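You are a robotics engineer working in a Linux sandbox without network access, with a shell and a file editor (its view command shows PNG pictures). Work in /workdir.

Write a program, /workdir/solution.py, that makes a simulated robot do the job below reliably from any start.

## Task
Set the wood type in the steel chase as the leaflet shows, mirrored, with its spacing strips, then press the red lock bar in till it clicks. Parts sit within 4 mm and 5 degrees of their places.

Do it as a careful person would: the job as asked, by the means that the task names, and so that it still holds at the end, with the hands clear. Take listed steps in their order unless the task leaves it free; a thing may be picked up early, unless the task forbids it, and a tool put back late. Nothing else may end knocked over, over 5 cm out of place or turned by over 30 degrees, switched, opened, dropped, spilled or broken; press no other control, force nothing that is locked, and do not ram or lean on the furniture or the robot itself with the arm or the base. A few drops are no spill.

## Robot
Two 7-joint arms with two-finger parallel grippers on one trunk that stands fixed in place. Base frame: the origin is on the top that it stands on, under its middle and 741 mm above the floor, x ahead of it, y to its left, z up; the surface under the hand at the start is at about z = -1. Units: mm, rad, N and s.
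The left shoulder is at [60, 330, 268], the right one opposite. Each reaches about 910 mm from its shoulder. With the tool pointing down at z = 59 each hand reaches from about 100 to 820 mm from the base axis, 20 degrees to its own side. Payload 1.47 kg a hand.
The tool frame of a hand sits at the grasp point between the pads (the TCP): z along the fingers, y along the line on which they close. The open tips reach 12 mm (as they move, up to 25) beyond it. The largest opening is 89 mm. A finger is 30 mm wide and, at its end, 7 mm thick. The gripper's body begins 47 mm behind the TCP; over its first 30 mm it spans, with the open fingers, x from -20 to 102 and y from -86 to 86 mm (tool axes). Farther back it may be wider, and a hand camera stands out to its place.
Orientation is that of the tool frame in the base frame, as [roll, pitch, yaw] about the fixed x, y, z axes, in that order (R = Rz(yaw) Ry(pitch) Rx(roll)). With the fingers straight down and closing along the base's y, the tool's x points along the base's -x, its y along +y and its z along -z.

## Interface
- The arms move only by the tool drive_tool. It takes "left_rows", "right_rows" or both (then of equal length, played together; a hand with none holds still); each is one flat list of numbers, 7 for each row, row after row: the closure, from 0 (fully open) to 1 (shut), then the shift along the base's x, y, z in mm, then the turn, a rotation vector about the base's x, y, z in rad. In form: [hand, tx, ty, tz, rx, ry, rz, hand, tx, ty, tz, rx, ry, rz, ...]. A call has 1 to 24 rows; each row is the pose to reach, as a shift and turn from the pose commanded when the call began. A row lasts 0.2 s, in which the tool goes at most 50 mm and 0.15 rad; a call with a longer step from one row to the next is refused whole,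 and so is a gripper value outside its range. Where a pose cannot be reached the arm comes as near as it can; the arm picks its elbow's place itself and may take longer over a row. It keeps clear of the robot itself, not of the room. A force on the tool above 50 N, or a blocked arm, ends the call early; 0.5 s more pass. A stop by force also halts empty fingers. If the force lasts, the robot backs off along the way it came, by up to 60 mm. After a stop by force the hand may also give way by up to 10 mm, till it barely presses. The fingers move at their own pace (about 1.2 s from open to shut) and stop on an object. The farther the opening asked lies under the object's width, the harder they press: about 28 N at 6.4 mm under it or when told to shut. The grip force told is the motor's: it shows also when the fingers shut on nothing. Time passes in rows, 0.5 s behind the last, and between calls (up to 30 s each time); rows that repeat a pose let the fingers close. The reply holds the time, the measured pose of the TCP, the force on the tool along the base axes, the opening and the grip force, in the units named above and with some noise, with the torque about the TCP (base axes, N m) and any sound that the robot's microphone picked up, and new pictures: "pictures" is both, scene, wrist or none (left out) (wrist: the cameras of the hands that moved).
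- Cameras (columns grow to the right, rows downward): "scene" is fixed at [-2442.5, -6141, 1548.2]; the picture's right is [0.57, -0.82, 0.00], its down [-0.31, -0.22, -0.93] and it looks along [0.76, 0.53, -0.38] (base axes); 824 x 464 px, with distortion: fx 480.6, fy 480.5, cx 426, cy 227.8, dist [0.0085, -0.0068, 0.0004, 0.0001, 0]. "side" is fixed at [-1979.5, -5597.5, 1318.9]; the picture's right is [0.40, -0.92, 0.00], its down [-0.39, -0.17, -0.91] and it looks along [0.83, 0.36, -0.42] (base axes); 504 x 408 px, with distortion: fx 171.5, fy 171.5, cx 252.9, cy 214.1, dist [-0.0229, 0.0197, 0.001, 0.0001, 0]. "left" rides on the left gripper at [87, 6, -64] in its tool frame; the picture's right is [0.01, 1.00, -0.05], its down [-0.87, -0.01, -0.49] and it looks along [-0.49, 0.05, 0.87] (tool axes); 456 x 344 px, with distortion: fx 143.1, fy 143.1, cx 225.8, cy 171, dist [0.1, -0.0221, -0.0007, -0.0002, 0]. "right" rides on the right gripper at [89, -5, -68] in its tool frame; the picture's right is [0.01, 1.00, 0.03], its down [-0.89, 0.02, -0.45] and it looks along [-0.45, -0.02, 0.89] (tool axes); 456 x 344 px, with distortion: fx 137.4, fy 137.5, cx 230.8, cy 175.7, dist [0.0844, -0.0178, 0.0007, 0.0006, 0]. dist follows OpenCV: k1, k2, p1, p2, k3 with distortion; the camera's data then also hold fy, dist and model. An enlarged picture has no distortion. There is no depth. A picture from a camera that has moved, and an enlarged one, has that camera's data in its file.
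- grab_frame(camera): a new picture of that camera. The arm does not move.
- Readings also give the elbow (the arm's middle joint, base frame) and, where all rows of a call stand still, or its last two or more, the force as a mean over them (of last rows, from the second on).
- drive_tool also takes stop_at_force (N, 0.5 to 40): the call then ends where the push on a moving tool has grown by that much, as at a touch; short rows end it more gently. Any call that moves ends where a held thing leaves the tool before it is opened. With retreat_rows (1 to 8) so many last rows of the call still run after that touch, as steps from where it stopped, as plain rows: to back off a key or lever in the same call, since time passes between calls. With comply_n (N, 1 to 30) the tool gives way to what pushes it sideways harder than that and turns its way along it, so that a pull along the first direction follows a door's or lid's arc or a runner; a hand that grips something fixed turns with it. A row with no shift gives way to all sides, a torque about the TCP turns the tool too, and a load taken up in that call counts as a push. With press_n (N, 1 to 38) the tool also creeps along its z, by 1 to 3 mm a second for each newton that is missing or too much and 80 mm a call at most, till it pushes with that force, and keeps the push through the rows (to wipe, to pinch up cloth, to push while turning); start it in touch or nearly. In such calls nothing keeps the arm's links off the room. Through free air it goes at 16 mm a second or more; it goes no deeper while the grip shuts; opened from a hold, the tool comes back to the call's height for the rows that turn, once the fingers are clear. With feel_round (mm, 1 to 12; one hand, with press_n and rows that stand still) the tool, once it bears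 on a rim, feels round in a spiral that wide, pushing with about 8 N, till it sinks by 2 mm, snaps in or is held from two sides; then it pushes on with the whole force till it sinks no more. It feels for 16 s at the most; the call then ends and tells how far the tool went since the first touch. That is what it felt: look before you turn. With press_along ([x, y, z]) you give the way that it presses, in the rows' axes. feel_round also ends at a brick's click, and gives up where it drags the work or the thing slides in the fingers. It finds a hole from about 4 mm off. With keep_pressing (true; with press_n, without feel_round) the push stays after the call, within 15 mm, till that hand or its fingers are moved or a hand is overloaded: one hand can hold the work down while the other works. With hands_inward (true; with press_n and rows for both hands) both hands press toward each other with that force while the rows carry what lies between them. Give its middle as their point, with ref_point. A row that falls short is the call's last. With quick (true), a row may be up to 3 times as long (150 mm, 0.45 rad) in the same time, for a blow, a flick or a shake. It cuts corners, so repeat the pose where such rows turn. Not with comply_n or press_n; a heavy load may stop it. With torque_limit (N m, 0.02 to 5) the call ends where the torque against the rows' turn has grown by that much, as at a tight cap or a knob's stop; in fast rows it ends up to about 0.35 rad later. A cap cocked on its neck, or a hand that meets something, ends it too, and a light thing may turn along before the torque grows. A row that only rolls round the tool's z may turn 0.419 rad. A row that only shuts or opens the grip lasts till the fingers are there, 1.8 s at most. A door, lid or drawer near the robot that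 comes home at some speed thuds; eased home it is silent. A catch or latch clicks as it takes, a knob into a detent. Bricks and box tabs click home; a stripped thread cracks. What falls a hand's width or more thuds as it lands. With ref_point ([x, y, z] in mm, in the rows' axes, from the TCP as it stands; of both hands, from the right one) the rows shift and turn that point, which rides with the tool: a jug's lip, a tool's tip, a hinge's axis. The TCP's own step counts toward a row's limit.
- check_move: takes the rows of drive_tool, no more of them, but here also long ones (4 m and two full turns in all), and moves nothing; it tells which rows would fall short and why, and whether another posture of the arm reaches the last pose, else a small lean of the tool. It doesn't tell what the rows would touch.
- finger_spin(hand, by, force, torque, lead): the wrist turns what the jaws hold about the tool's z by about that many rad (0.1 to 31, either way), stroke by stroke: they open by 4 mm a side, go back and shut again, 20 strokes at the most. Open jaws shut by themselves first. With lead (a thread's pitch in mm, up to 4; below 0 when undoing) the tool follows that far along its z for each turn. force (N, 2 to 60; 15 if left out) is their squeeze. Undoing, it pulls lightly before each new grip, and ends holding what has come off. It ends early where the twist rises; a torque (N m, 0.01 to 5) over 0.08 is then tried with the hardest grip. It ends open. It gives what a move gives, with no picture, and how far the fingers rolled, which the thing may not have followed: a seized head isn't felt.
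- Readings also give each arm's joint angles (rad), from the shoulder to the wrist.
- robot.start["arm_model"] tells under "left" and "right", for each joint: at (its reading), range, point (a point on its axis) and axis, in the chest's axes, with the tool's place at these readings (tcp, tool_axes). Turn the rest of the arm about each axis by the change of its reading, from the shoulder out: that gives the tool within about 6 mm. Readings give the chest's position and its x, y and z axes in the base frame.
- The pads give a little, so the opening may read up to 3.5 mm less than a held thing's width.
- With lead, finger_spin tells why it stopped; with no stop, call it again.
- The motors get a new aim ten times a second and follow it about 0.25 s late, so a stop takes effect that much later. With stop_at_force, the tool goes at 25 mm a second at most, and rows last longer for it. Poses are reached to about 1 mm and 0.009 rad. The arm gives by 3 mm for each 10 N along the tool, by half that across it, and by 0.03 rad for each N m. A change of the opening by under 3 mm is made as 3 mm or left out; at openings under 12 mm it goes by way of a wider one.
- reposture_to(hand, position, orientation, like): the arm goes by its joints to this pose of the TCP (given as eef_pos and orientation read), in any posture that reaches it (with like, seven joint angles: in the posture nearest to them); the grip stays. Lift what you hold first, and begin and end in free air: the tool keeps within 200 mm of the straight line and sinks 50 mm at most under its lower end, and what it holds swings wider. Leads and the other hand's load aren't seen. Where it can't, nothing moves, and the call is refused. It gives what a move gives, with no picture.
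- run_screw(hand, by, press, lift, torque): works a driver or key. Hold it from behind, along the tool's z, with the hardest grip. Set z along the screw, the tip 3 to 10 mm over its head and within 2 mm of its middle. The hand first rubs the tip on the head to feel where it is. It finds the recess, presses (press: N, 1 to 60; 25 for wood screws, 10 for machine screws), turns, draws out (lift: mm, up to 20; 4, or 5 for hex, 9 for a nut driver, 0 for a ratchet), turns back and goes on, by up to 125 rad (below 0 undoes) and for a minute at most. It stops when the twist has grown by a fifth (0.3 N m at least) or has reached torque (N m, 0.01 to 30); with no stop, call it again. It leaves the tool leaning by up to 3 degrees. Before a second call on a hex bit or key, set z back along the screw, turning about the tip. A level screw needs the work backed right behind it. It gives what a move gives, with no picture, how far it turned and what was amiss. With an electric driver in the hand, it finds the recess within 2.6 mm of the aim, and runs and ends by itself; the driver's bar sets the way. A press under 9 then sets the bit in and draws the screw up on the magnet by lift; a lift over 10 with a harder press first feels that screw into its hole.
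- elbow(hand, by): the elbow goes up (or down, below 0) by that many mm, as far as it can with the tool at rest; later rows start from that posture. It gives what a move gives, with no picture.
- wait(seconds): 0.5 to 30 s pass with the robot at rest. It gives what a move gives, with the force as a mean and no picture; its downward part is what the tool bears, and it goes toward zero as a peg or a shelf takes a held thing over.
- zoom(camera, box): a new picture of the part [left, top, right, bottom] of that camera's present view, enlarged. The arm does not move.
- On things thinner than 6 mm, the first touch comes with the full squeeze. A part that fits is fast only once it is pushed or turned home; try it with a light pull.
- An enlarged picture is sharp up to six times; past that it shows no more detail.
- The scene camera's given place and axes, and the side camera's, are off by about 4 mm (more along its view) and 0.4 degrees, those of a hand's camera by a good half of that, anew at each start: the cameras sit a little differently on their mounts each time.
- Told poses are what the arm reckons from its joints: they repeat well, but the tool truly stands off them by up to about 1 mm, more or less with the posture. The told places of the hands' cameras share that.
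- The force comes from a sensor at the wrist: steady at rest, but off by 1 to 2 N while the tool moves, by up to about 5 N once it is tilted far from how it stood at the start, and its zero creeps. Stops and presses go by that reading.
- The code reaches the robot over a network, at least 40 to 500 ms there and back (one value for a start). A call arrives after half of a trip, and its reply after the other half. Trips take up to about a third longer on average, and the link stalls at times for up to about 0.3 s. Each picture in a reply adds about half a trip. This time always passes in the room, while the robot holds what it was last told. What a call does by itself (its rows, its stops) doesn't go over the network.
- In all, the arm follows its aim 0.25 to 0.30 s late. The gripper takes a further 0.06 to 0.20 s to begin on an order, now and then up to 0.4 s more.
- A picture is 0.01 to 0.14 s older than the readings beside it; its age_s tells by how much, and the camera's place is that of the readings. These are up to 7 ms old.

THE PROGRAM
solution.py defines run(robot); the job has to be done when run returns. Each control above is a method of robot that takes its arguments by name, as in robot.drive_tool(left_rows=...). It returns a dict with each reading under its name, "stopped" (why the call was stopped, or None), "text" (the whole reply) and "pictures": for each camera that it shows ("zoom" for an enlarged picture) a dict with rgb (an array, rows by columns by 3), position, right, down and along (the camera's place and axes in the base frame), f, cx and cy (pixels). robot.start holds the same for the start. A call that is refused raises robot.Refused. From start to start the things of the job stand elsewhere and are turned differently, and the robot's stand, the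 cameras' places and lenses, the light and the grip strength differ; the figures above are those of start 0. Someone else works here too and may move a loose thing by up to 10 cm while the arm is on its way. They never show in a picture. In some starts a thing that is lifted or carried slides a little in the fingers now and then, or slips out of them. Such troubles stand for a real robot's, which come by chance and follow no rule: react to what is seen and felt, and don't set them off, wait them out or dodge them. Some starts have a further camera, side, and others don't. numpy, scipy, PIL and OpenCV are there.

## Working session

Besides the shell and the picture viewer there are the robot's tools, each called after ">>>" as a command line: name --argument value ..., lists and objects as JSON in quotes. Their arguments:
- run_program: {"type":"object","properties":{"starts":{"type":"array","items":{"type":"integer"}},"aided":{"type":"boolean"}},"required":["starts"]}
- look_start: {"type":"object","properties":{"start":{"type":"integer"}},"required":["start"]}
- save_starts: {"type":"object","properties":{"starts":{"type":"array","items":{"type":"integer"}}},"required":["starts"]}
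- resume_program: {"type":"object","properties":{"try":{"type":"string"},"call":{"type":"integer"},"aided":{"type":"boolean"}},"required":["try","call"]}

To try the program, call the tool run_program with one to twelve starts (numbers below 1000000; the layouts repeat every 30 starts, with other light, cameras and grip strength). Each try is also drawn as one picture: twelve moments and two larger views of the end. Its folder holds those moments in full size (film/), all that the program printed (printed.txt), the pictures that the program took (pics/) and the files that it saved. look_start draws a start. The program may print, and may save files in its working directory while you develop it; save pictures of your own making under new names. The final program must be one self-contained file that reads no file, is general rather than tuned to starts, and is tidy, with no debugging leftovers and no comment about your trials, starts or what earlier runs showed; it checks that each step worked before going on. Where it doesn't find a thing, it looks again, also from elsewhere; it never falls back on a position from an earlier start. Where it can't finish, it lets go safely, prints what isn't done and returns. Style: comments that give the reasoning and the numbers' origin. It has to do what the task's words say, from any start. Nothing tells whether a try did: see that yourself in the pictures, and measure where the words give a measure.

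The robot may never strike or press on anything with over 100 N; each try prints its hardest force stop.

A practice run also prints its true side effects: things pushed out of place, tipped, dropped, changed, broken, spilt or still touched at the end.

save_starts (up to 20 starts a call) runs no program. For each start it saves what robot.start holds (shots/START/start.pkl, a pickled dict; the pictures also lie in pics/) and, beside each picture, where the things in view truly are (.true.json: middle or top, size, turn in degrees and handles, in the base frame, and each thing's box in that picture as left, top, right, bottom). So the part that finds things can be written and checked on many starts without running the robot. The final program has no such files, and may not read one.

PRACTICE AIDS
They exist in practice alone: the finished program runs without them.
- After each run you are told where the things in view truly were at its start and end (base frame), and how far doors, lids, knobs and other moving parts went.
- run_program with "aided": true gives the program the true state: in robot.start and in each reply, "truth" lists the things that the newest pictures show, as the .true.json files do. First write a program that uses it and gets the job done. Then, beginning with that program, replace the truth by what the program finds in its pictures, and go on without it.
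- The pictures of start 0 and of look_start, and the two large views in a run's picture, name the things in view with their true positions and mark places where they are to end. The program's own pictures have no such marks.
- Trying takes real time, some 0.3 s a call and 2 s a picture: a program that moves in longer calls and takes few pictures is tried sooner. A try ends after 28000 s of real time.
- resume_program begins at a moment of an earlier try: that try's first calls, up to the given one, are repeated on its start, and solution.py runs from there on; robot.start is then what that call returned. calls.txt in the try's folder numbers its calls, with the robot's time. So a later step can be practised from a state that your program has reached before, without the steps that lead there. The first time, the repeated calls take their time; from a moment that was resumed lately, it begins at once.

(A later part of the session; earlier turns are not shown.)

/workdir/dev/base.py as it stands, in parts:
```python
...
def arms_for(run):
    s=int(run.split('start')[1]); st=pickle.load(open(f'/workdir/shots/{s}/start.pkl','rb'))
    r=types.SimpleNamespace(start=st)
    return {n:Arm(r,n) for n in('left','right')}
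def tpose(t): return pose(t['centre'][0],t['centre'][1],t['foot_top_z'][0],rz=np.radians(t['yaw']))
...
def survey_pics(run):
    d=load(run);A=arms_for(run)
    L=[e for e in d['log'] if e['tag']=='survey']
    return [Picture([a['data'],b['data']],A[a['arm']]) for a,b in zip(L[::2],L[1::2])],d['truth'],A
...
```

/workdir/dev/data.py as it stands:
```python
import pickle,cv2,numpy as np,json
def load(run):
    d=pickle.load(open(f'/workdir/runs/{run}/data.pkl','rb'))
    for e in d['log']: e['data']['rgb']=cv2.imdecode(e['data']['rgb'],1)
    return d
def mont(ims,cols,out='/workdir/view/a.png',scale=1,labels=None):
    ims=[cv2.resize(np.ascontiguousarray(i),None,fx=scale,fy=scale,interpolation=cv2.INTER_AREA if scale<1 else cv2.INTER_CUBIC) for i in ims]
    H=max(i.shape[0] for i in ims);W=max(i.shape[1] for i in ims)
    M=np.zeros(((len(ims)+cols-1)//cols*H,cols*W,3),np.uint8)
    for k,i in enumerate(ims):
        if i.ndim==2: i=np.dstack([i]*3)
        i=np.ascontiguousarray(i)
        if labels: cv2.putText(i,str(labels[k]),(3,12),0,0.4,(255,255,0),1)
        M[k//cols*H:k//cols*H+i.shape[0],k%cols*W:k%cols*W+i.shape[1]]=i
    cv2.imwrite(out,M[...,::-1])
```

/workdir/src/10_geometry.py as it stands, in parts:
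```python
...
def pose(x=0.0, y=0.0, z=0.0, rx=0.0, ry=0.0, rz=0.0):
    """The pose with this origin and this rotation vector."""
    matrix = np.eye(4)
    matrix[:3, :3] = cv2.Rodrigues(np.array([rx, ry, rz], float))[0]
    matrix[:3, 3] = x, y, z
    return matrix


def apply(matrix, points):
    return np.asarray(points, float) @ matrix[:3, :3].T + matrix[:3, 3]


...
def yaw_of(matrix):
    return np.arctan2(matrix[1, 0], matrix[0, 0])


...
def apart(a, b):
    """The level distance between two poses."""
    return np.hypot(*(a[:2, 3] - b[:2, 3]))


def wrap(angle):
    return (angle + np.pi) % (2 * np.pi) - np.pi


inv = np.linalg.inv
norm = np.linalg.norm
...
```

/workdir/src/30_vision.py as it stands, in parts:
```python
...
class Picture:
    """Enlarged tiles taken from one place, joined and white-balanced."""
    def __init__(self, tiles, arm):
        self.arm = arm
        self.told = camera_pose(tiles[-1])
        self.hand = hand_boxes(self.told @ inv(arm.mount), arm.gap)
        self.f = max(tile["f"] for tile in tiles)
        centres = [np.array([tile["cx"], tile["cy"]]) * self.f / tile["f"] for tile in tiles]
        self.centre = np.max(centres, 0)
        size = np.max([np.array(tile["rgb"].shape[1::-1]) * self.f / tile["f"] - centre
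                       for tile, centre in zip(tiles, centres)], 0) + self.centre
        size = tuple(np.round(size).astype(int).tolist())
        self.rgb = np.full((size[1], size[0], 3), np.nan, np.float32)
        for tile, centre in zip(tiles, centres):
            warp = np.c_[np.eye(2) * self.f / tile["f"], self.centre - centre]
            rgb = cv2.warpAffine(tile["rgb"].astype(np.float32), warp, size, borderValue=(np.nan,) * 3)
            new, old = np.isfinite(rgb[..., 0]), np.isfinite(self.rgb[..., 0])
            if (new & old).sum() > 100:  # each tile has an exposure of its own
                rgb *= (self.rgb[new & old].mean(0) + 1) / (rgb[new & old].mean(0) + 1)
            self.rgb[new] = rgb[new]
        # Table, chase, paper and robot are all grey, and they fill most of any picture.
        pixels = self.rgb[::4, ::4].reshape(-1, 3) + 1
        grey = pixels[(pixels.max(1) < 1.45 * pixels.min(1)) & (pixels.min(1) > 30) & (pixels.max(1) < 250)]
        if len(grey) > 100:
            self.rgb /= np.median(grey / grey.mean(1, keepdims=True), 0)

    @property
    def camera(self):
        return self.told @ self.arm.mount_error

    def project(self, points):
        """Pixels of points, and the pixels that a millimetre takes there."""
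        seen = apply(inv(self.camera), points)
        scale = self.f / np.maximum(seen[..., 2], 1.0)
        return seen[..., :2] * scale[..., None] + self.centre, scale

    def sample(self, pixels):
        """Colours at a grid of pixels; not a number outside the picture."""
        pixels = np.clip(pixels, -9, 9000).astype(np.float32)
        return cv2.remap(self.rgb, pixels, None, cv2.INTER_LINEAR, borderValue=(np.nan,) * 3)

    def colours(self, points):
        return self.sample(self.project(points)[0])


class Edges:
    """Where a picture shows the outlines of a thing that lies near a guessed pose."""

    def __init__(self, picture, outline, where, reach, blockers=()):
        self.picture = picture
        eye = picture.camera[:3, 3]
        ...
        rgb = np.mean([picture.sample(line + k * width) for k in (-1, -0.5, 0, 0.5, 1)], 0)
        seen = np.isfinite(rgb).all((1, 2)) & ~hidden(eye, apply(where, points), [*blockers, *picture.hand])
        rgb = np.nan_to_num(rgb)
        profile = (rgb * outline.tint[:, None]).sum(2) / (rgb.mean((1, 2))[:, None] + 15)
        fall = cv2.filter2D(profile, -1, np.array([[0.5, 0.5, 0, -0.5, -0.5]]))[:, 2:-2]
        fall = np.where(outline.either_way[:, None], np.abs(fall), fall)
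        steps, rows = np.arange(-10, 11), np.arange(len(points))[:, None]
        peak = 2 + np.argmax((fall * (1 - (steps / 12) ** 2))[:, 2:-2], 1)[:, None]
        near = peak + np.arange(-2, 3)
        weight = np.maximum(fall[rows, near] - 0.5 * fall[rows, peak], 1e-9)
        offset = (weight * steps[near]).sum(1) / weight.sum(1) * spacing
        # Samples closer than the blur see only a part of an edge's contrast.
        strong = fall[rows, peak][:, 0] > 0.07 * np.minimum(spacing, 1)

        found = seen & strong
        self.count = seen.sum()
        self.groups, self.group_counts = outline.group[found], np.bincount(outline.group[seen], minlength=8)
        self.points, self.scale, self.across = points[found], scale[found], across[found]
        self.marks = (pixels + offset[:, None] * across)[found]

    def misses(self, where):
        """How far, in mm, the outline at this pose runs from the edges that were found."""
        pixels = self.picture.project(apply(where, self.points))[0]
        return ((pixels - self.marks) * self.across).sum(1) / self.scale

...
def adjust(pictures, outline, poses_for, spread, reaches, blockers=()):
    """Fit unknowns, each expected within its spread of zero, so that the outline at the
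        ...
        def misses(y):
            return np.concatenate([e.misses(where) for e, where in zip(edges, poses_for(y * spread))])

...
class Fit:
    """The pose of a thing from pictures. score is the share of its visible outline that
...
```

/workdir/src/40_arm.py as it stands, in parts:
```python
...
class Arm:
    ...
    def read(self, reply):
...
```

View /workdir/view/a.png

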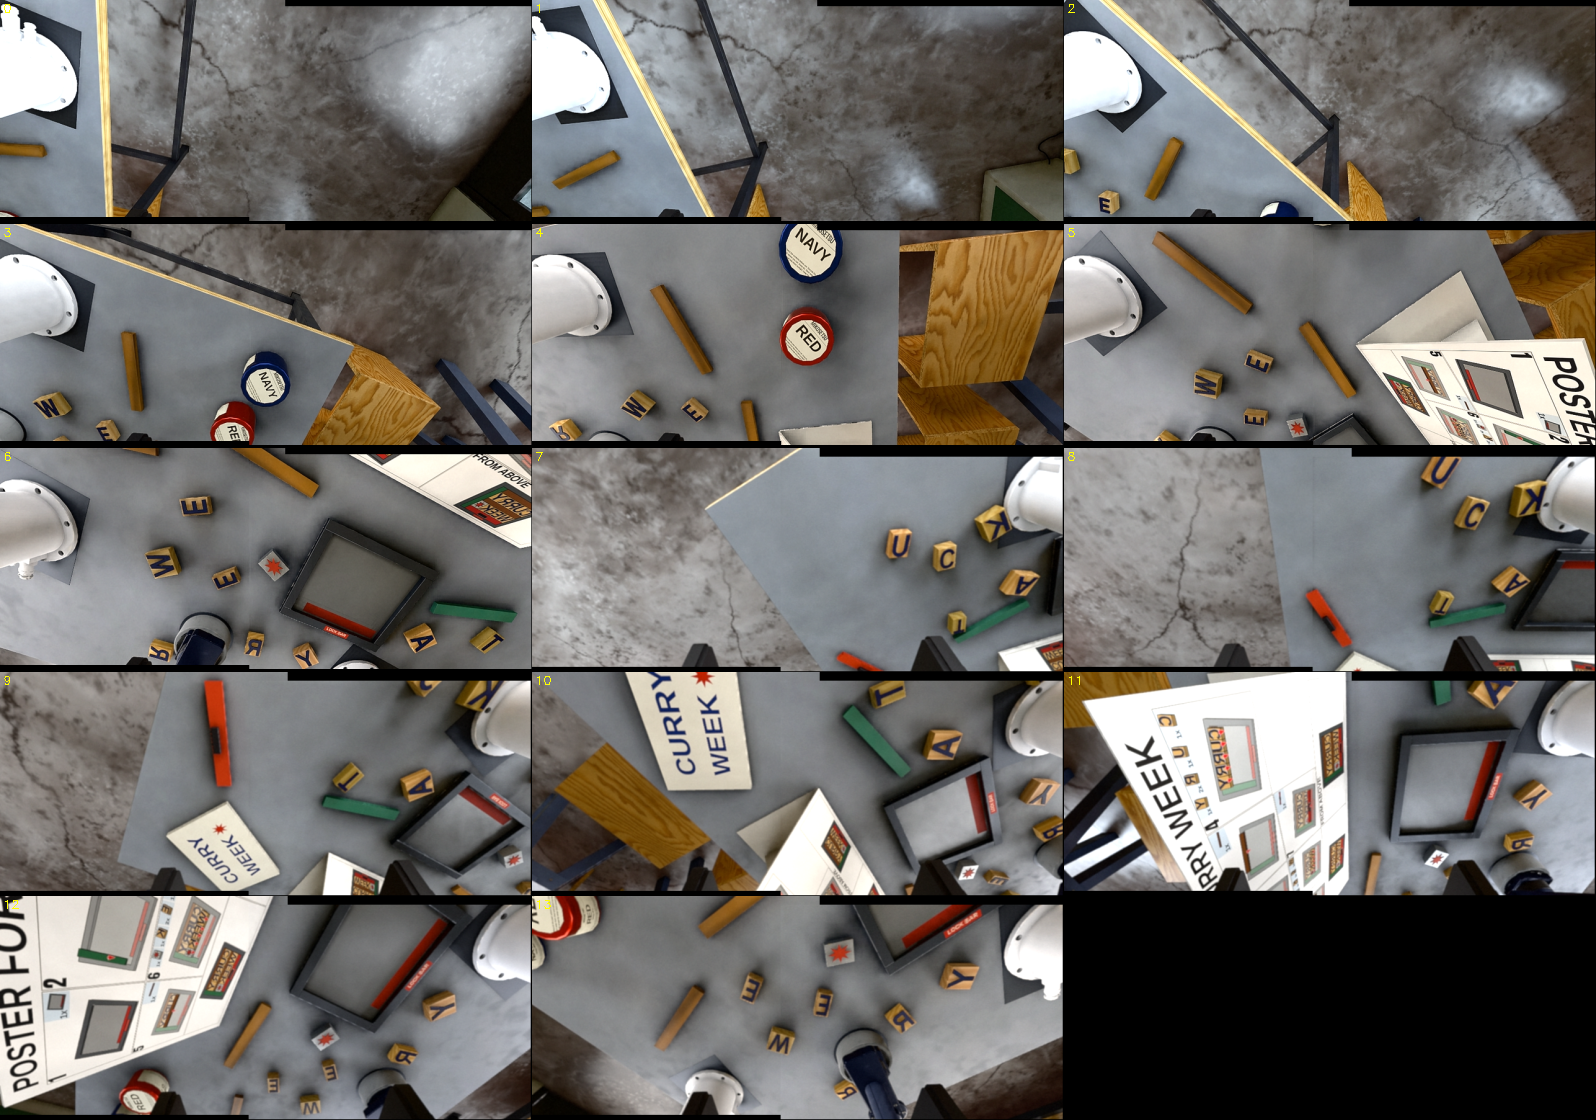

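```bash
cd /workdir && cat > src/20_things.py <<'EOF'


# --------------------------------------------------------------------------------------
# The things. Sizes and outlines were measured in enlarged pictures. A thing's frame has
# its origin in the middle of its foot, with x to the right and y up as the leaflet's
# view "from above" shows it.
# --------------------------------------------------------------------------------------

# Weights of red, green and blue that are high inside an outline. The coloured ones add
# up to zero, so that shadows on the grey table make no edges. GREY is lighter or darker.
WOOD, NAVY, GREEN, RED = (1, 0, -1), (-1, 0, 1), (-1, 1, 0), (1, -1, 0)
WHITE, GREY = (0.3, 0.4, 0.3), (1 / 3,) * 3

# The corners of the mirrored letter faces, as x y pairs; a hole follows after a bar.
FACES = {
    "A": (40, "-4.3 18.5 -17.3 -18.5 -10.1 -18.5 -6.8 -9 6.7 -9 10 -18.5 17.2 -18.5 4.2 18.5"
              "| 0 12 5 -3.3 -5 -3.3"),
    "C": (28, "0 18.4 -5.5 17.1 -9.2 13.3 -11 8.6 -7 6.7 -4.5 10.9 -.5 12.6 3.6 10.8 6.2 4.5 6.2 -4.5 3.6 -10.8 "
              "-.5 -12.6 -4.5 -10.9 -7 -6.1 -11 -8.3 -9.2 -13.3 -5.5 -17.1 0 -18.4 5.2 -16.8 9.2 -11.8 "
              "11.2 -4 11.2 4 9.2 11.8 5.2 16.8"),
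    "E": (24, "-8.8 18.5 -8.8 12.4 4.5 12.4 4.5 3 -7.8 3 -7.8 -2.8 4.5 -2.8 4.5 -12.4 -9.4 -12.4 -9.4 -18.5 "
              "9.4 -18.5 9.4 18.5"),
    "K": (34, "-13.2 18.5 -.4 2.8 -14.3 -18.5 -6.9 -18.5 4.2 -1.6 8.1 -5.8 8.1 -18.5 14.4 -18.5 14.4 18.5 "
              "8.1 18.5 8.1 2 -6 18.5"),
    "R": (32, "-2.5 18.5 -7.3 17 -10.8 13 -11.9 8 -10.6 1.5 -5.9 -3.2 -13.4 -18.5 -6.8 -18.5 .2 -4.4 7.4 -4.4 "
              "7.4 -18.5 13.4 -18.5 13.4 18.5 | 7.4 12.5 7.4 1.4 -1.8 1.4 -4.8 3.4 -5.9 7 -4.8 10.7 -1.6 12.5"),
    "T": (26, "-10.5 18.5 -10.5 12.4 -2.5 12.4 -2.5 -18.5 2.5 -18.5 2.5 12.4 10.5 12.4 10.5 18.5"),
    "U": (30, "-12.5 18.5 -12.5 -6 -11 -12 -7.2 -16.4 -2.5 -18.4 2.5 -18.4 7.2 -16.4 11 -12 12.5 -6 12.5 18.5 "
              "6.5 18.5 6.4 -6 4.6 -10.6 1.7 -12.4 -1.7 -12.4 -4.6 -10.6 -6.4 -6 -6.5 18.5"),
    "W": (44, "-19.3 18.5 -11.9 -18.5 -5.1 -18.5 0 8.5 5.1 -18.5 11.9 -18.5 19.3 18.5 13.4 18.5 8.4 -9.5 "
              "3.1 18.5 -3.1 18.5 -8.4 -9.5 -13.4 18.5"),
    "Y": (36, "-15.2 18.5 -3.5 -3.4 -3.5 -18.5 3.5 -18.5 3.5 -3.4 15.2 18.5 8.3 18.5 0 3 -8.3 18.5"),
}


def rectangle(x0, y0, x1, y1):
    return np.array([(x0, y0), (x1, y0), (x1, y1), (x0, y1)], float)


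def ring(count, radius):
    angles = np.arange(count) * 2 * np.pi / count
    return np.c_[np.cos(angles), np.sin(angles)] * radius


class Outline:
    """Points round the raised or painted shapes of a thing. A shape is (corners with its
    inside on their left, height of its foot, height of its top, tint, feature number).
    The level sides of the first shape are the key by which the thing is searched for."""

    def __init__(self, *shapes):
        rows = []
        for index, (corners, foot, top, tint, group) in enumerate(shapes):
            corners = np.pad(np.array(corners, float), ((0, 0), (0, 3 - len(corners[0]))))
            for a, b, number in zip(corners, np.roll(corners, -1, 0), np.broadcast_to(group, len(corners))):
                length = norm(b - a)
                count = max(1, round(min(length / 2, 8 + length / 8)))
                dx, dy, dz = (b - a) / length
                for share in (np.arange(count) + 1) / (count + 1):
                    x, y, z = a + (b - a) * share
                    rows.append([x, y, z + foot, x, y, z + top, dx, dy, dz, dy, -dx, 0, *tint,
                                 tint == GREY, index == 0 and z == 0, number])
        rows = np.array(rows)
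        self.foot, self.top, self.along, self.outward, self.tint = np.split(rows[:, :15], 5, 1)
        self.either_way, self.key, self.group = rows[:, 15] > 0, rows[:, 16] > 0, rows[:, 17].astype(int)


class Kind:
    """A sort of thing. It looks the same after a turn by period, and the shapes of its key
    are about twice grain wide."""

    def __init__(self, name, size, period, grain, *shapes):
        self.name, self.size, self.period, self.grain = name, np.array(size, float), period, grain
        self.outline = Outline(*shapes)


def body(width, depth, height, tint):
    return rectangle(-width / 2, -depth / 2, width / 2, depth / 2), 0, height, tint, (1, 2, 3, 4)


def make_kinds():
    # Type is 42 deep, with a body 21 high and a face that stands 2 higher.
    for name, (width, face) in FACES.items():
        shapes = [(np.array(text.split(), float).reshape(-1, 2), 21, 23, NAVY, 0) for text in face.split("|")]
        yield Kind(name, (width, 42, 23), 2 * np.pi, 2, *shapes, body(width, 42, 21, WOOD))
    star = ring(16, np.tile([[1], [0.46]], (8, 1))) * [13.5, 17.5]
    yield Kind("star", (32, 42, 23), np.pi, 2, (star, 21, 23, RED, 0), body(32, 42, 21, GREY))
    yield Kind("green strip", (149, 20, 12), np.pi, 7, body(149, 20, 12, GREEN))
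    yield Kind("brown strip", (158, 20, 12), np.pi, 7, body(158, 20, 12, WOOD))
    yield Kind("lock bar", (158, 24, 21), np.pi, 7, body(158, 24, 12, RED),
               (rectangle(-20, -6, 20, 6)[::-1], 12, 21, RED, 0))
    # The dark steel has faint edges; the red band on the bed and the red label are sharp.
    yield Kind("chase", (212, 182, 16), 2 * np.pi, 5, (rectangle(-66, -72, 86, -54), 4.2, 4.2, RED, (1, 2, 3, 4)),
               (rectangle(-15.2, -88.2, 35.2, -77.8), 16.2, 16.2, RED, 0))
    # What stands about: an A3 sheet that leans back, tins with a white disc, a pad of paper.
    sheet = [(-210, -96, 0), (210, -96, 0), (210, 38, 265), (-210, 38, 265)]
    yield Kind("leaflet", (420, 193, 265), 2 * np.pi, 7, (sheet, 0, 0, WHITE, 0))
    yield Kind("tin", (82, 82, 60), 0.1, 4, (ring(24, 35), 60, 60, WHITE, 0))
    yield Kind("proof pad", (210, 148, 12), np.pi, 7, body(210, 148, 12, WHITE))


KINDS = {kind.name: kind for kind in make_kinds()}
EOF
python - <<'EOF'
import re
p='/workdir/src/30_vision.py'; s=open(p).read()
old=s[s.index("        near = peak + np.arange(-2, 3)"):s.index("        # Samples closer than the blur")]
new='''        weight = np.maximum(fall - 0.5 * fall[rows, peak], 0)
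        hill = np.cumsum(weight == 0, 1)
        weight *= hill == hill[rows, peak]
        offset = weight @ steps / (weight.sum(1) + 1e-9) * spacing
'''
s=s.replace(old,new)
s+='''

def likely_places(pictures, kind, level, count):
    """Up to count poses at which the pictures, laid out as a map, are most like the key of
    a thing that lies on this level: tinted just inside its outline, and not just outside."""
    outline, cell = kind.outline, 1 + kind.grain / 2.5
    key, tint = outline.key, outline.tint[0].astype(np.float32)
    eye = np.mean([picture.camera[:3, 3] for picture in pictures], 0)
    height = level + (outline.foot[0, 2] + outline.top[0, 2]) / 2
    steps = np.arange(-2, 2, cell / (eye[2] - height)) * (eye[2] - height)  # to 63 degrees off the vertical
    grid = apply(pose(eye[0], eye[1], height, rz=yaw_of(pictures[0].camera)),
                 np.stack(np.meshgrid(steps, steps, 0), -1)[:, :, 0])
    maps = np.array([picture.tinted(grid, tint) for picture in pictures])
    seen = np.isfinite(maps).sum(0)
    crop = np.ix_(seen.any(1), seen.any(0))
    grid, seen = grid[crop], seen[crop]
    plan = np.nansum(maps, 0)[crop] / np.maximum(seen, 1)
    plan = cv2.GaussianBlur(plan.astype(np.float32), (0, 0), kind.grain / cell / 2)

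    middle = outline.top[key].mean(0) * [1, 1, 0]
    radius = norm((outline.top[key] - middle)[:, :2], axis=1).max() + kind.grain
    size = int(radius / cell) + 1
    turns = np.linspace(0, kind.period, int(kind.period * radius / (2.5 + kind.grain)) + 1, endpoint=False)
    answers = []
    for turn in turns:
        stencil = np.zeros((2 * size + 1,) * 2, np.float32)
        for sign in (1, -1):
            points = apply(pose(rz=turn), (outline.top - middle - sign * kind.grain * outline.outward)[key])
            columns, rows = np.round(points[:, :2] / cell).astype(int).T + size
            np.add.at(stencil, (rows, columns), sign / key.sum())
        answers.append(cv2.filter2D(plan, -1, stencil, borderType=cv2.BORDER_CONSTANT))
    answers = np.array(answers)
    best = answers.max(0)
    for _ in range(count):
        row, column = np.unravel_index(best.argmax(), best.shape)
        if best[row, column] < 0.12:
            return
        turn = turns[answers[:, row, column].argmax()] + yaw_of(pictures[0].camera)
        yield pose(*grid[row, column, :2], level, rz=turn) @ pose(*-middle), best[row, column]
        cv2.circle(best, (int(column), int(row)), int(20 / cell), 0, -1)
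'''
s=s.replace('''    def colours(self, points):
        return self.sample(self.project(points)[0])
''','''    def colours(self, points):
        return self.sample(self.project(points)[0])

    def tinted(self, points, tint):
        """How much more of a tint there is at a grid of points than in the grey around."""
        pixels = self.project(points)[0]
        light = self.sample(pixels, self.light)
        return np.clip((self.sample(pixels) @ tint - light * tint.sum()) / (light + 15), -0.5, 0.5)
''')
s=s.replace('''    def sample(self, pixels):''','''    def sample(self, pixels, image=None):''').replace("return cv2.remap(self.rgb, pixels,","return cv2.remap(self.rgb if image is None else image, pixels,")
s=s.replace('''keepdims=True), 0)

    @property''','''keepdims=True), 0)
        light = self.rgb.mean(2)
        self.light = cv2.blur(np.nan_to_num(light, nan=np.nanmean(light)), (41, 41))

    @property''')
open(p,'w').write(s)
EOF
cd dev && cat > t7.py <<'EOF'
from base import *
import time
def kname(t):
    n=t['name']
    if 'letter' in n: return n[-1].upper()
    for k,v in(('star','star'),('green','green strip'),('brown','brown strip'),('lock','lock bar'),('chase','chase'),('leaflet','leaflet'),('tin','tin'),('proof','proof pad')):
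        if k in n: return v
if __name__=='__main__':
  R=[]
  for run in sys.argv[1:]:
    pics,T,A=survey_pics(run)
    z0=T[0]['foot_top_z'][0]
    t0=time.time();tf=0
    for name,kind in KINDS.items():
        TT=[tpose(t)@pose(rz=np.pi/2*(name=='green strip')) for t in T if kname(t)==name]
        for i,ps in enumerate([pics] if name in('leaflet','proof pad') else [[p] for p in pics]):
            for rank,(g,v) in enumerate(likely_places(ps,kind,z0+3,4)):
                t1=time.time()
                f=Fit(ps,kind.outline,g,(5,5,4,0,0,.1),(kind.grain*2,kind.grain,1.5));tf+=time.time()-t1
                e=min([(apart(f.where,t),abs(wrap((yaw_of(f.where)-yaw_of(t))*2*np.pi/kind.period))*kind.period/2/np.pi,j) for j,t in enumerate(TT)])
                R.append((run,name,i,rank,v,f.score,f.weakest,f.seen,*e))
    print(run,time.time()-t0,tf)
  pickle.dump(R,open('/tmp/R.pkl','wb'))
  for name in KINDS:
    good=[r for r in R if r[1]==name and r[8]<12 and r[9]<.2];bad=[r for r in R if r[1]==name and not(r[8]<12 and r[9]<.2)]
    best={}
    for r in good:
        if r[7]>.7 or name in('leaflet','proof pad'): best[r[0],r[10]]=max(best.get((r[0],r[10]),(0,)),(round(r[5],2),round(r[6],2),r[3],round(float(r[4]),2)))
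    print(name,len(good),[tuple(map(float,b)) for b in sorted(best.values())])
    print('     bad',[(r[0][9:],r[2],*np.round(r[4:10],2).tolist()) for r in sorted([b for b in bad if b[7]>.6 or name in('leaflet','proof pad')],key=lambda r:-r[5])[:4]])
EOF
python t7.py 009_start{1,7,12,15,20,22}
```

```text
009_start1 47.190582513809204 3.8917224407196045
009_start7 46.44471764564514 3.6396589279174805
009_start12 45.77553176879883 3.8730225563049316Traceback (most recent call last):
  File "/workdir/dev/t7.py", line 20, in <module>
    e=min([(apart(f.where,t),abs(wrap((yaw_of(f.where)-yaw_of(t))*2*np.pi/kind.period))*kind.period/2/np.pi,j) for j,t in enumerate(TT)])
ValueError: min() iterable argument is empty
```

```bash
cd /workdir/dev && sed -i 's/for j,t in enumerate(TT)\])/for j,t in enumerate(TT)],default=(999,0,-1))/' t7.py && python t7.py 009_start{1,7,12,15,20,22}
```

```text
009_start1 50.868069887161255 4.081486225128174
009_start7 43.99415397644043 3.408323287963867
009_start12 44.39578366279602 3.6744866371154785
009_start15 54.81407308578491 3.575552463531494
009_start20 47.73959732055664 3.3270914554595947
009_start22 44.41725492477417 3.5923352241516113
A 33 [(0.94, 0.89, 0.0, 0.6), (0.98, 0.96, 0.0, 0.29), (0.98, 0.96, 0.0, 0.52), (0.99, 0.99, 0.0, 0.44), (0.99, 0.99, 0.0, 0.5), (1.0, 1.0, 0.0, 0.67)]
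     bad [('12', 1, 0.18, 0.5, 0.11, 0.97, 961.38, 0.94), ('1', 2, 0.22, 0.4, 0.08, 1.0, 290.44, 1.97), ('12', 0, 0.14, 0.4, 0.31, 0.65, 939.1, 1.5), ('12', 1, 0.18, 0.38, 0.0, 1.0, 965.14, 0.97)]
C 22 [(0.92, 0.86, 0.0, 0.56), (0.94, 0.91, 0.0, 0.37), (0.99, 0.99, 0.0, 0.53), (1.0, 1.0, 0.0, 0.5), (1.0, 1.0, 0.0, 0.56), (1.0, 1.0, 0.0, 0.57)]
     bad [('1', 1, 0.29, 0.67, 0.0, 1.0, 662.1, 0.23), ('12', 4, 0.32, 0.67, 0.23, 1.0, 723.5, 2.29), ('15', 2, 0.19, 0.67, 0.0, 1.0, 303.35, 1.61), ('15', 3, 0.16, 0.67, 0.0, 0.66, 303.29, 1.49)]
E 53 [(0.85, 0.76, 0.0, 0.36), (0.85, 0.76, 0.0, 0.5), (0.86, 0.27, 2.0, 0.22), (0.9, 0.83, 0.0, 0.48), (0.91, 0.86, 2.0, 0.33), (0.92, 0.87, 1.0, 0.59), (0.93, 0.88, 0.0, 0.48), (0.93, 0.88, 0.0, 0.54), (0.98, 0.97, 0.0, 0.56), (0.98, 0.97, 0.0, 0.67), (0.98, 0.97, 1.0, 0.53), (1.0, 1.0, 0.0, 0.58)]
     bad [('15', 3, 0.2, 0.88, 0.0, 0.63, 168.25, 3.13), ('22', 10, 0.39, 0.7, 0.0, 0.7, 151.82, 1.0), ('1', 2, 0.24, 0.69, 0.15, 1.0, 262.78, 0.23), ('22', 11, 0.25, 0.67, 0.08, 1.0, 151.36, 1.02)]
K 22 [(0.7, 0.52, 0.0, 0.48), (0.85, 0.77, 0.0, 0.38), (0.96, 0.93, 0.0, 0.51), (0.99, 0.99, 0.0, 0.49), (0.99, 0.99, 0.0, 0.54), (1.0, 1.0, 0.0, 0.52)]
     bad [('7', 5, 0.24, 0.8, 0.56, 0.76, 283.05, 2.74), ('7', 2, 0.23, 0.76, 0.15, 0.7, 220.1, 2.59), ('15', 4, 0.18, 0.75, 0.62, 1.0, 566.65, 0.88), ('15', 2, 0.16, 0.71, 0.57, 1.0, 570.27, 0.86)]
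R 57 [(0.85, 0.76, 0.0, 0.5), (0.87, 0.8, 0.0, 0.39), (0.91, 0.0, 0.0, 0.27), (0.92, 0.88, 1.0, 0.55), (0.95, 0.92, 0.0, 0.59), (0.96, 0.75, 0.0, 0.46), (0.97, 0.95, 0.0, 0.54), (0.99, 0.98, 0.0, 0.49), (1.0, 1.0, 0.0, 0.41), (1.0, 1.0, 0.0, 0.59), (1.0, 1.0, 1.0, 0.35), (1.0, 1.0, 1.0, 0.41)]
     bad [('1', 3, 0.27, 0.68, 0.52, 1.0, 210.29, 0.23), ('7', 12, 0.33, 0.66, 0.0, 1.0, 221.99, 2.56), ('12', 11, 0.28, 0.66, 0.23, 1.0, 336.57, 0.15), ('12', 13, 0.24, 0.65, 0.53, 1.0, 141.77, 0.93)]
T 24 [(0.97, 0.85, 0.0, 0.43), (0.98, 0.96, 0.0, 0.64), (0.99, 0.98, 0.0, 0.47), (0.99, 0.98, 0.0, 0.57), (1.0, 1.0, 0.0, 0.51)]
     bad [('15', 5, 0.35, 0.89, 0.82, 1.0, 999.0, 0.0), ('15', 11, 0.47, 0.87, 0.74, 1.0, 999.0, 0.0), ('15', 5, 0.24, 0.74, 0.54, 1.0, 999.0, 0.0), ('22', 4, 0.27, 0.71, 0.46, 1.0, 584.74, 2.24)]
U 29 [(0.78, 0.68, 0.0, 0.54), (0.94, 0.9, 0.0, 0.47), (0.95, 0.91, 0.0, 0.57), (0.96, 0.94, 0.0, 0.61), (0.98, 0.98, 0.0, 0.51), (1.0, 1.0, 0.0, 0.57)]
     bad [('7', 5, 0.32, 0.73, 0.0, 0.75, 511.0, 0.34), ('22', 4, 0.2, 0.72, 0.0, 0.75, 646.48, 1.07), ('1', 13, 0.46, 0.72, 0.23, 1.0, 212.24, 0.23), ('22', 6, 0.34, 0.72, 0.0, 1.0, 476.4, 0.61)]
W 29 [(0.89, 0.84, 0.0, 0.4), (0.9, 0.71, 0.0, 0.3), (0.94, 0.91, 0.0, 0.39), (0.95, 0.93, 0.0, 0.38), (0.96, 0.94, 0.0, 0.51), (0.99, 0.98, 0.0, 0.62)]
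     bad [('7', 10, 0.17, 0.45, 0.15, 1.0, 817.02, 2.01), ('1', 12, 0.15, 0.44, 0.08, 1.0, 190.74, 1.08), ('12', 9, 0.15, 0.44, 0.0, 1.0, 315.32, 0.96), ('1', 12, 0.15, 0.41, 0.0, 1.0, 186.67, 0.96)]
Y 32 [(0.92, 0.88, 0.0, 0.37), (0.98, 0.97, 0.0, 0.46), (1.0, 1.0, 0.0, 0.51), (1.0, 1.0, 0.0, 0.54), (1.0, 1.0, 0.0, 0.63), (1.0, 1.0, 1.0, 0.31)]
     bad [('7', 2, 0.26, 0.59, 0.0, 0.76, 227.31, 3.14), ('22', 4, 0.35, 0.59, 0.0, 1.0, 324.37, 1.9), ('12', 7, 0.31, 0.57, 0.0, 1.0, 527.87, 0.24), ('15', 6, 0.33, 0.56, 0.0, 1.0, 264.89, 2.86)]
star 27 [(0.95, 0.62, 0.0, 0.15), (0.95, 0.62, 0.0, 0.24), (0.98, 0.77, 0.0, 0.18), (0.98, 0.92, 0.0, 0.24), (0.98, 0.96, 0.0, 0.14), (1.0, 1.0, 0.0, 0.17)]
     bad [('20', 11, 0.12, 0.54, 0.0, 1.0, 764.23, 0.36), ('20', 5, 0.13, 0.53, 0.0, 1.0, 751.25, 0.36), ('12', 10, 0.15, 0.49, 0.0, 1.0, 819.4, 0.88), ('15', 4, 0.12, 0.37, 0.25, 0.67, 361.38, 1.38)]
green strip 45 [(1.0, 1.0, 0.0, 0.34), (1.0, 1.0, 2.0, 0.2), (1.0, 1.0, 2.0, 0.27), (1.0, 1.0, 2.0, 0.27), (1.0, 1.0, 2.0, 0.27), (1.0, 1.0, 3.0, 0.22)]
     bad [('7', 0, 0.18, 0.88, 0.4, 0.66, 24.27, 0.0), ('12', 3, 0.26, 0.81, 0.1, 1.0, 18.43, 0.01), ('22', 7, 0.18, 0.81, 0.6, 1.0, 33.99, 0.01), ('1', 4, 0.23, 0.76, 0.1, 0.62, 718.21, 0.53)]
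brown strip 85 [(1.0, 1.0, 1.0, 0.42), (1.0, 1.0, 2.0, 0.27), (1.0, 1.0, 2.0, 0.27), (1.0, 1.0, 2.0, 0.28), (1.0, 1.0, 2.0, 0.35), (1.0, 1.0, 3.0, 0.21), (1.0, 1.0, 3.0, 0.26), (1.0, 1.0, 3.0, 0.28), (1.0, 1.0, 3.0, 0.29), (1.0, 1.0, 3.0, 0.29), (1.0, 1.0, 3.0, 0.29), (1.0, 1.0, 3.0, 0.31)]
     bad [('15', 11, 0.35, 1.0, 1.0, 1.0, 361.85, 0.09), ('12', 8, 0.28, 0.98, 0.95, 0.68, 163.24, 0.67), ('12', 7, 0.28, 0.98, 0.94, 0.62, 165.68, 0.67), ('1', 7, 0.37, 0.97, 0.91, 0.8, 699.09, 0.54)]
lock bar 49 [(0.78, 0.32, 1.0, 0.33), (0.78, 0.32, 2.0, 0.21), (0.78, 0.34, 1.0, 0.24), (0.78, 0.34, 3.0, 0.19), (0.81, 0.55, 1.0, 0.24), (0.84, 0.61, 0.0, 0.32)]
     bad [('7', 6, 0.15, 0.81, 0.45, 1.0, 23.16, 0.0), ('22', 11, 0.4, 0.74, 0.36, 1.0, 531.96, 1.06), ('22', 6, 0.34, 0.66, 0.37, 1.0, 504.62, 1.06), ('22', 12, 0.37, 0.66, 0.32, 1.0, 514.09, 1.06)]
chase 24 [(1.0, 1.0, 0.0, 0.36), (1.0, 1.0, 0.0, 0.36), (1.0, 1.0, 0.0, 0.37), (1.0, 1.0, 0.0, 0.38), (1.0, 1.0, 0.0, 0.4), (1.0, 1.0, 0.0, 0.4)]
     bad [('22', 9, 0.28, 0.87, 0.0, 1.0, 15.84, 0.0), ('7', 2, 0.23, 0.78, 0.0, 1.0, 18.88, 0.01), ('15', 5, 0.24, 0.75, 0.33, 1.0, 13.35, 0.01), ('7', 4, 0.24, 0.71, 0.22, 1.0, 22.66, 0.0)]
leaflet 5 [(0.35, 0.35, 0.0, 0.35), (0.75, 0.75, 0.0, 0.53)]
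     bad [('1', 0, 0.59, 0.78, 0.78, 0.05, 665.45, 0.01), ('20', 0, 0.48, 0.75, 0.75, 0.03, 378.79, 3.14), ('20', 0, 0.51, 0.73, 0.73, 0.03, 357.3, 3.14), ('20', 0, 0.47, 0.7, 0.7, 0.03, 318.25, 3.14)]
tin 5 [(0.62, 0.62, 0.0, 0.61), (1.0, 1.0, 0.0, 0.31), (1.0, 1.0, 1.0, 0.29)]
     bad [('1', 4, 0.41, 1.0, 1.0, 1.0, 21.42, 0.05), ('1', 4, 0.39, 1.0, 1.0, 1.0, 127.15, 0.05), ('1', 12, 0.47, 1.0, 1.0, 1.0, 36.99, 0.02), ('7', 3, 0.38, 1.0, 1.0, 1.0, 33.01, 0.03)]
proof pad 4 [(0.4, 0.08, 0.0, 0.48), (0.61, 0.33, 0.0, 0.51), (0.64, 0.47, 0.0, 0.49), (0.81, 0.57, 0.0, 0.48)]
     bad [('15', 0, 0.41, 0.99, 0.98, 0.07, 999.0, 0.0), ('22', 0, 0.44, 0.97, 0.9, 0.13, 999.0, 0.0), ('22', 0, 0.26, 0.57, 0.15, 0.04, 999.0, 0.0), ('12', 0, 0.27, 0.51, 0.08, 0.1, 42.63, 0.0)]
```

```bash
cd /workdir/dev && cat > t8.py <<'EOF'
from t7 import *
ims=[]
for run in sys.argv[1:]:
    pics,T,A=survey_pics(run)
    X,Y=np.meshgrid(np.arange(-300,950,3),np.arange(900,-900,-3))
    grid=np.stack([X,Y,0*X-4],-1).astype(float)
    maps=np.array([p.tinted(grid,np.array(WHITE,np.float32)) for p in pics])
    n=np.isfinite(maps).sum(0)
    m=np.nansum(maps,0)/np.maximum(n,2)
    im=np.dstack([np.clip(128+m*250,0,255).astype(np.uint8)]*3).copy()
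    for t in T:
        if kname(t) in('leaflet','proof pad','tin'):
            w,d=t['size'][:2]
            P=apply(tpose(t),np.c_[rectangle(-w/2,-d/2,w/2,d/2),np.zeros(4)])
            for p in P: cv2.circle(im,(int((p[0]+300)/3),int((900-p[1])/3)),2,(255,0,0),-1)
    ims.append(im)
mont(ims,3,labels=sys.argv[1:])
ims=[]
for run in sys.argv[1:]:
    pics,T,A=survey_pics(run)
    for t in T:
        if kname(t)=='tin':
            p=min(pics,key=lambda p:apart(p.camera,tpose(t))+1000*np.isnan(p.colours(apply(tpose(t),np.c_[ring(8,45),np.full(8,60)])[None])).mean())
            X,Y=np.meshgrid(np.arange(-70,70,.5),np.arange(70,-70,-.5))
            ims.append(u8(p.colours(apply(tpose(t),np.stack([X,Y,0*X+60],-1)))))
mont(ims,6,out='/workdir/view/b.png')
EOF
python t8.py 009_start{1,7,12,15,20,22}
```

```text
(no output)
```

View /workdir/view/a.png

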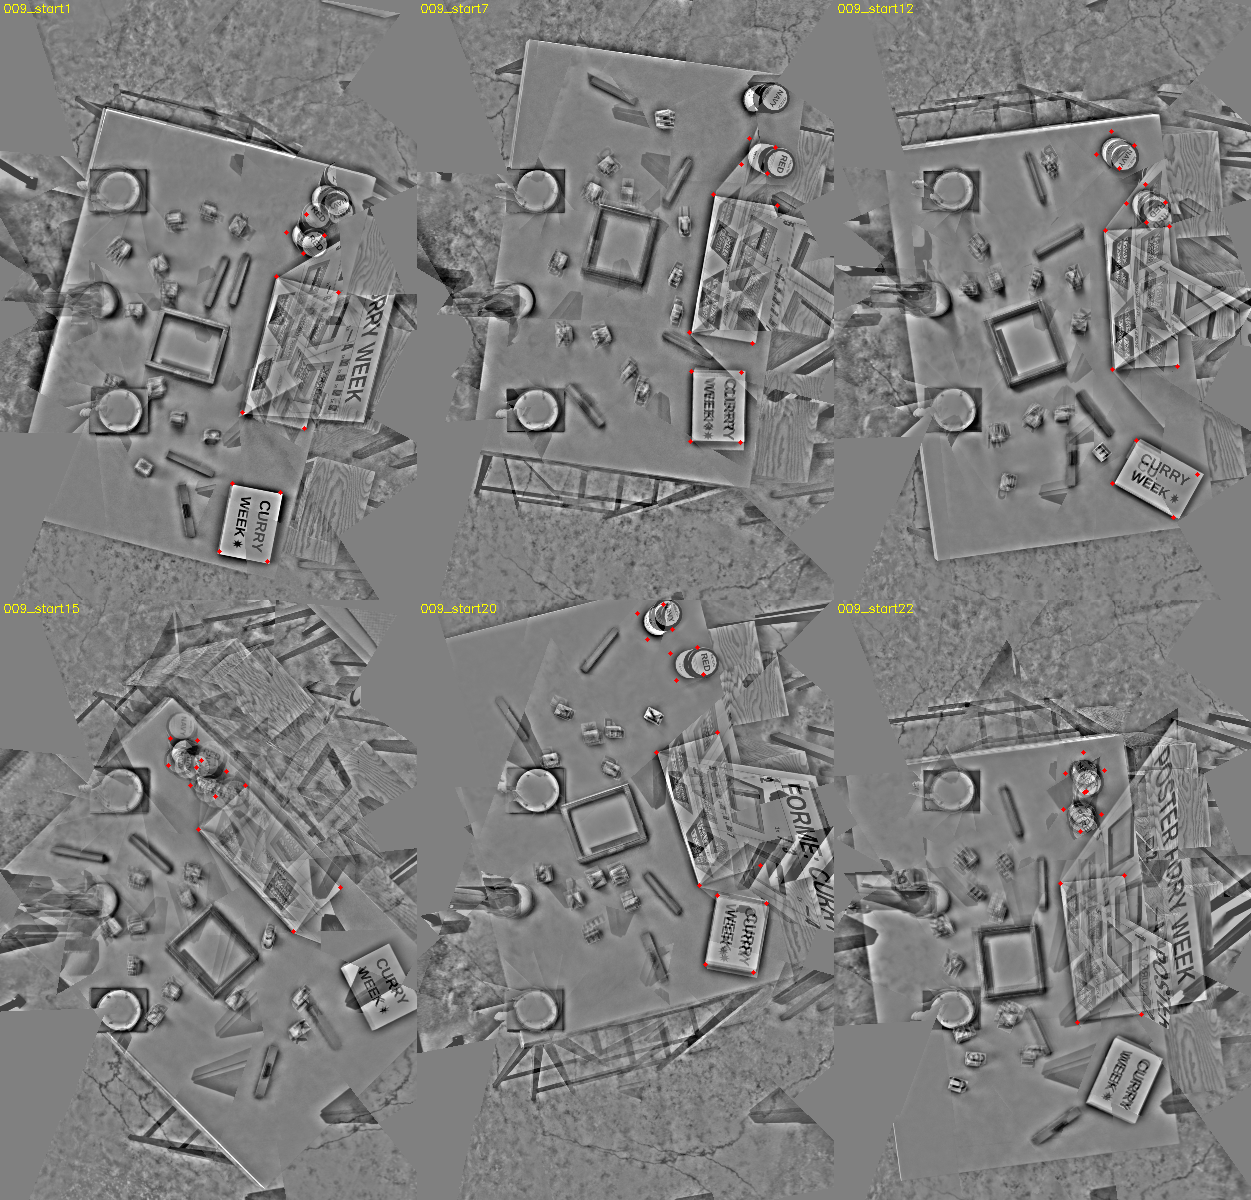

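View /workdir/view/b.png

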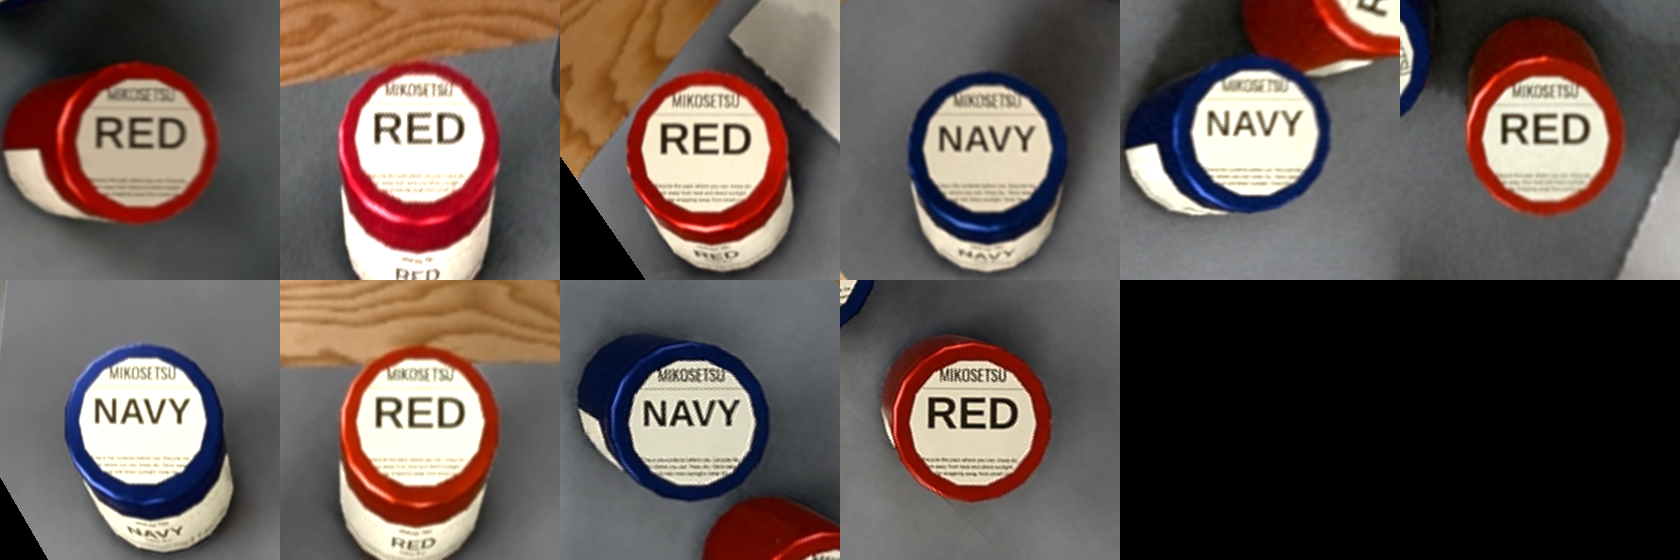

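```bash
cd /workdir/dev && cat > t9.py <<'EOF'
from t7 import *
from scipy.optimize import minimize
ims=[]
for run in('008_start9','008_start18'):
    d=load(run);A=arms_for(run)
    T=[t for t in d['truth'] if 'chase' in t['name']]
    for an,arm in A.items():
        pics=[Picture([e['data']],arm) for e in d['log'] if e['tag']=='chase' and e['arm']==an]
        g=tpose(T[0])
        def pf(x):
            w=g@pose(*x[:6]); m=inv(pose(*x[6:]))
            return [q.told@m@inv(q.told)@w for q in pics]
        x,E=adjust(pics,KINDS['chase'].outline,pf,[5,5,.3,.001,.001,.05,2.5,2.5,4,.005,.005,.005],(8,5,3,2,1.5,1))
        arm.mount_error=pose(*x[6:])
    L=[e for e in d['log'] if 'lock bar' in e['tag']]
    t=[t for t in d['truth'] if 'lock bar' in t['name']][0]
    pics=[Picture([e['data']],A[e['arm']]) for e in L]
    for h in (8,9,10,11,12,13,14):
        o=Outline(body(158,24,h,RED)); f=Fit(pics,o,tpose(t),reaches=(5,3,2,1.5))
        M=np.concatenate([Edges(p,o,f.where,1.5).misses(f.where) for p in pics]); print(h,f.change,np.abs(M).mean())
    for p in pics:
        for z in (12,21):
            X,Y=np.meshgrid(np.arange(-35,35,.125),np.arange(25,-25,-.125))
            im=u8(p.colours(apply(Fit(pics,Outline(body(158,24,12,RED)),tpose(t)).where,np.stack([X,Y,0*X+z],-1))),1.8)
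            for v in range(-30,31,5):
                for u in range(-20,21,5): cv2.circle(im,((v+35)*8,(25-u)*8),1,(0,255,255),-1)
            ims.append(im)
mont(ims,4,scale=.75)
EOF
python t9.py
```

```text
8 [ 1.5  -1.65  0.    0.    0.    0.  ] 0.5995904723765293
9 [ 1.03 -1.62  0.    0.    0.    0.01] 0.49303965323006055
10 [ 0.55 -1.33  0.    0.    0.    0.  ] 0.6419230693198971
11 [ 0.08 -1.05  0.    0.    0.   -0.  ] 0.6021022701059758
12 [-0.39 -0.87  0.    0.    0.   -0.  ] 0.5380985780084669
13 [-0.86 -1.18  0.    0.    0.    0.  ] 0.5452645333490388
14 [-1.33 -1.46  0.    0.    0.    0.01] 0.5906840501170109
8 [1.64 1.49 0.   0.   0.   0.  ] 0.9439845096674646
9 [1.16 1.4  0.   0.   0.   0.  ] 0.9430571210886364
10 [0.64 1.31 0.   0.   0.   0.  ] 0.8047427830533921
11 [-0.04  1.21  0.    0.    0.    0.  ] 0.6324916775102711
12 [-0.29  1.06  0.    0.    0.    0.  ] 0.45436551298659184
13 [-0.45  0.9   0.    0.    0.    0.  ] 0.4458422511038668
14 [-1.07  0.85  0.    0.    0.   -0.  ] 0.5349601854637094
```

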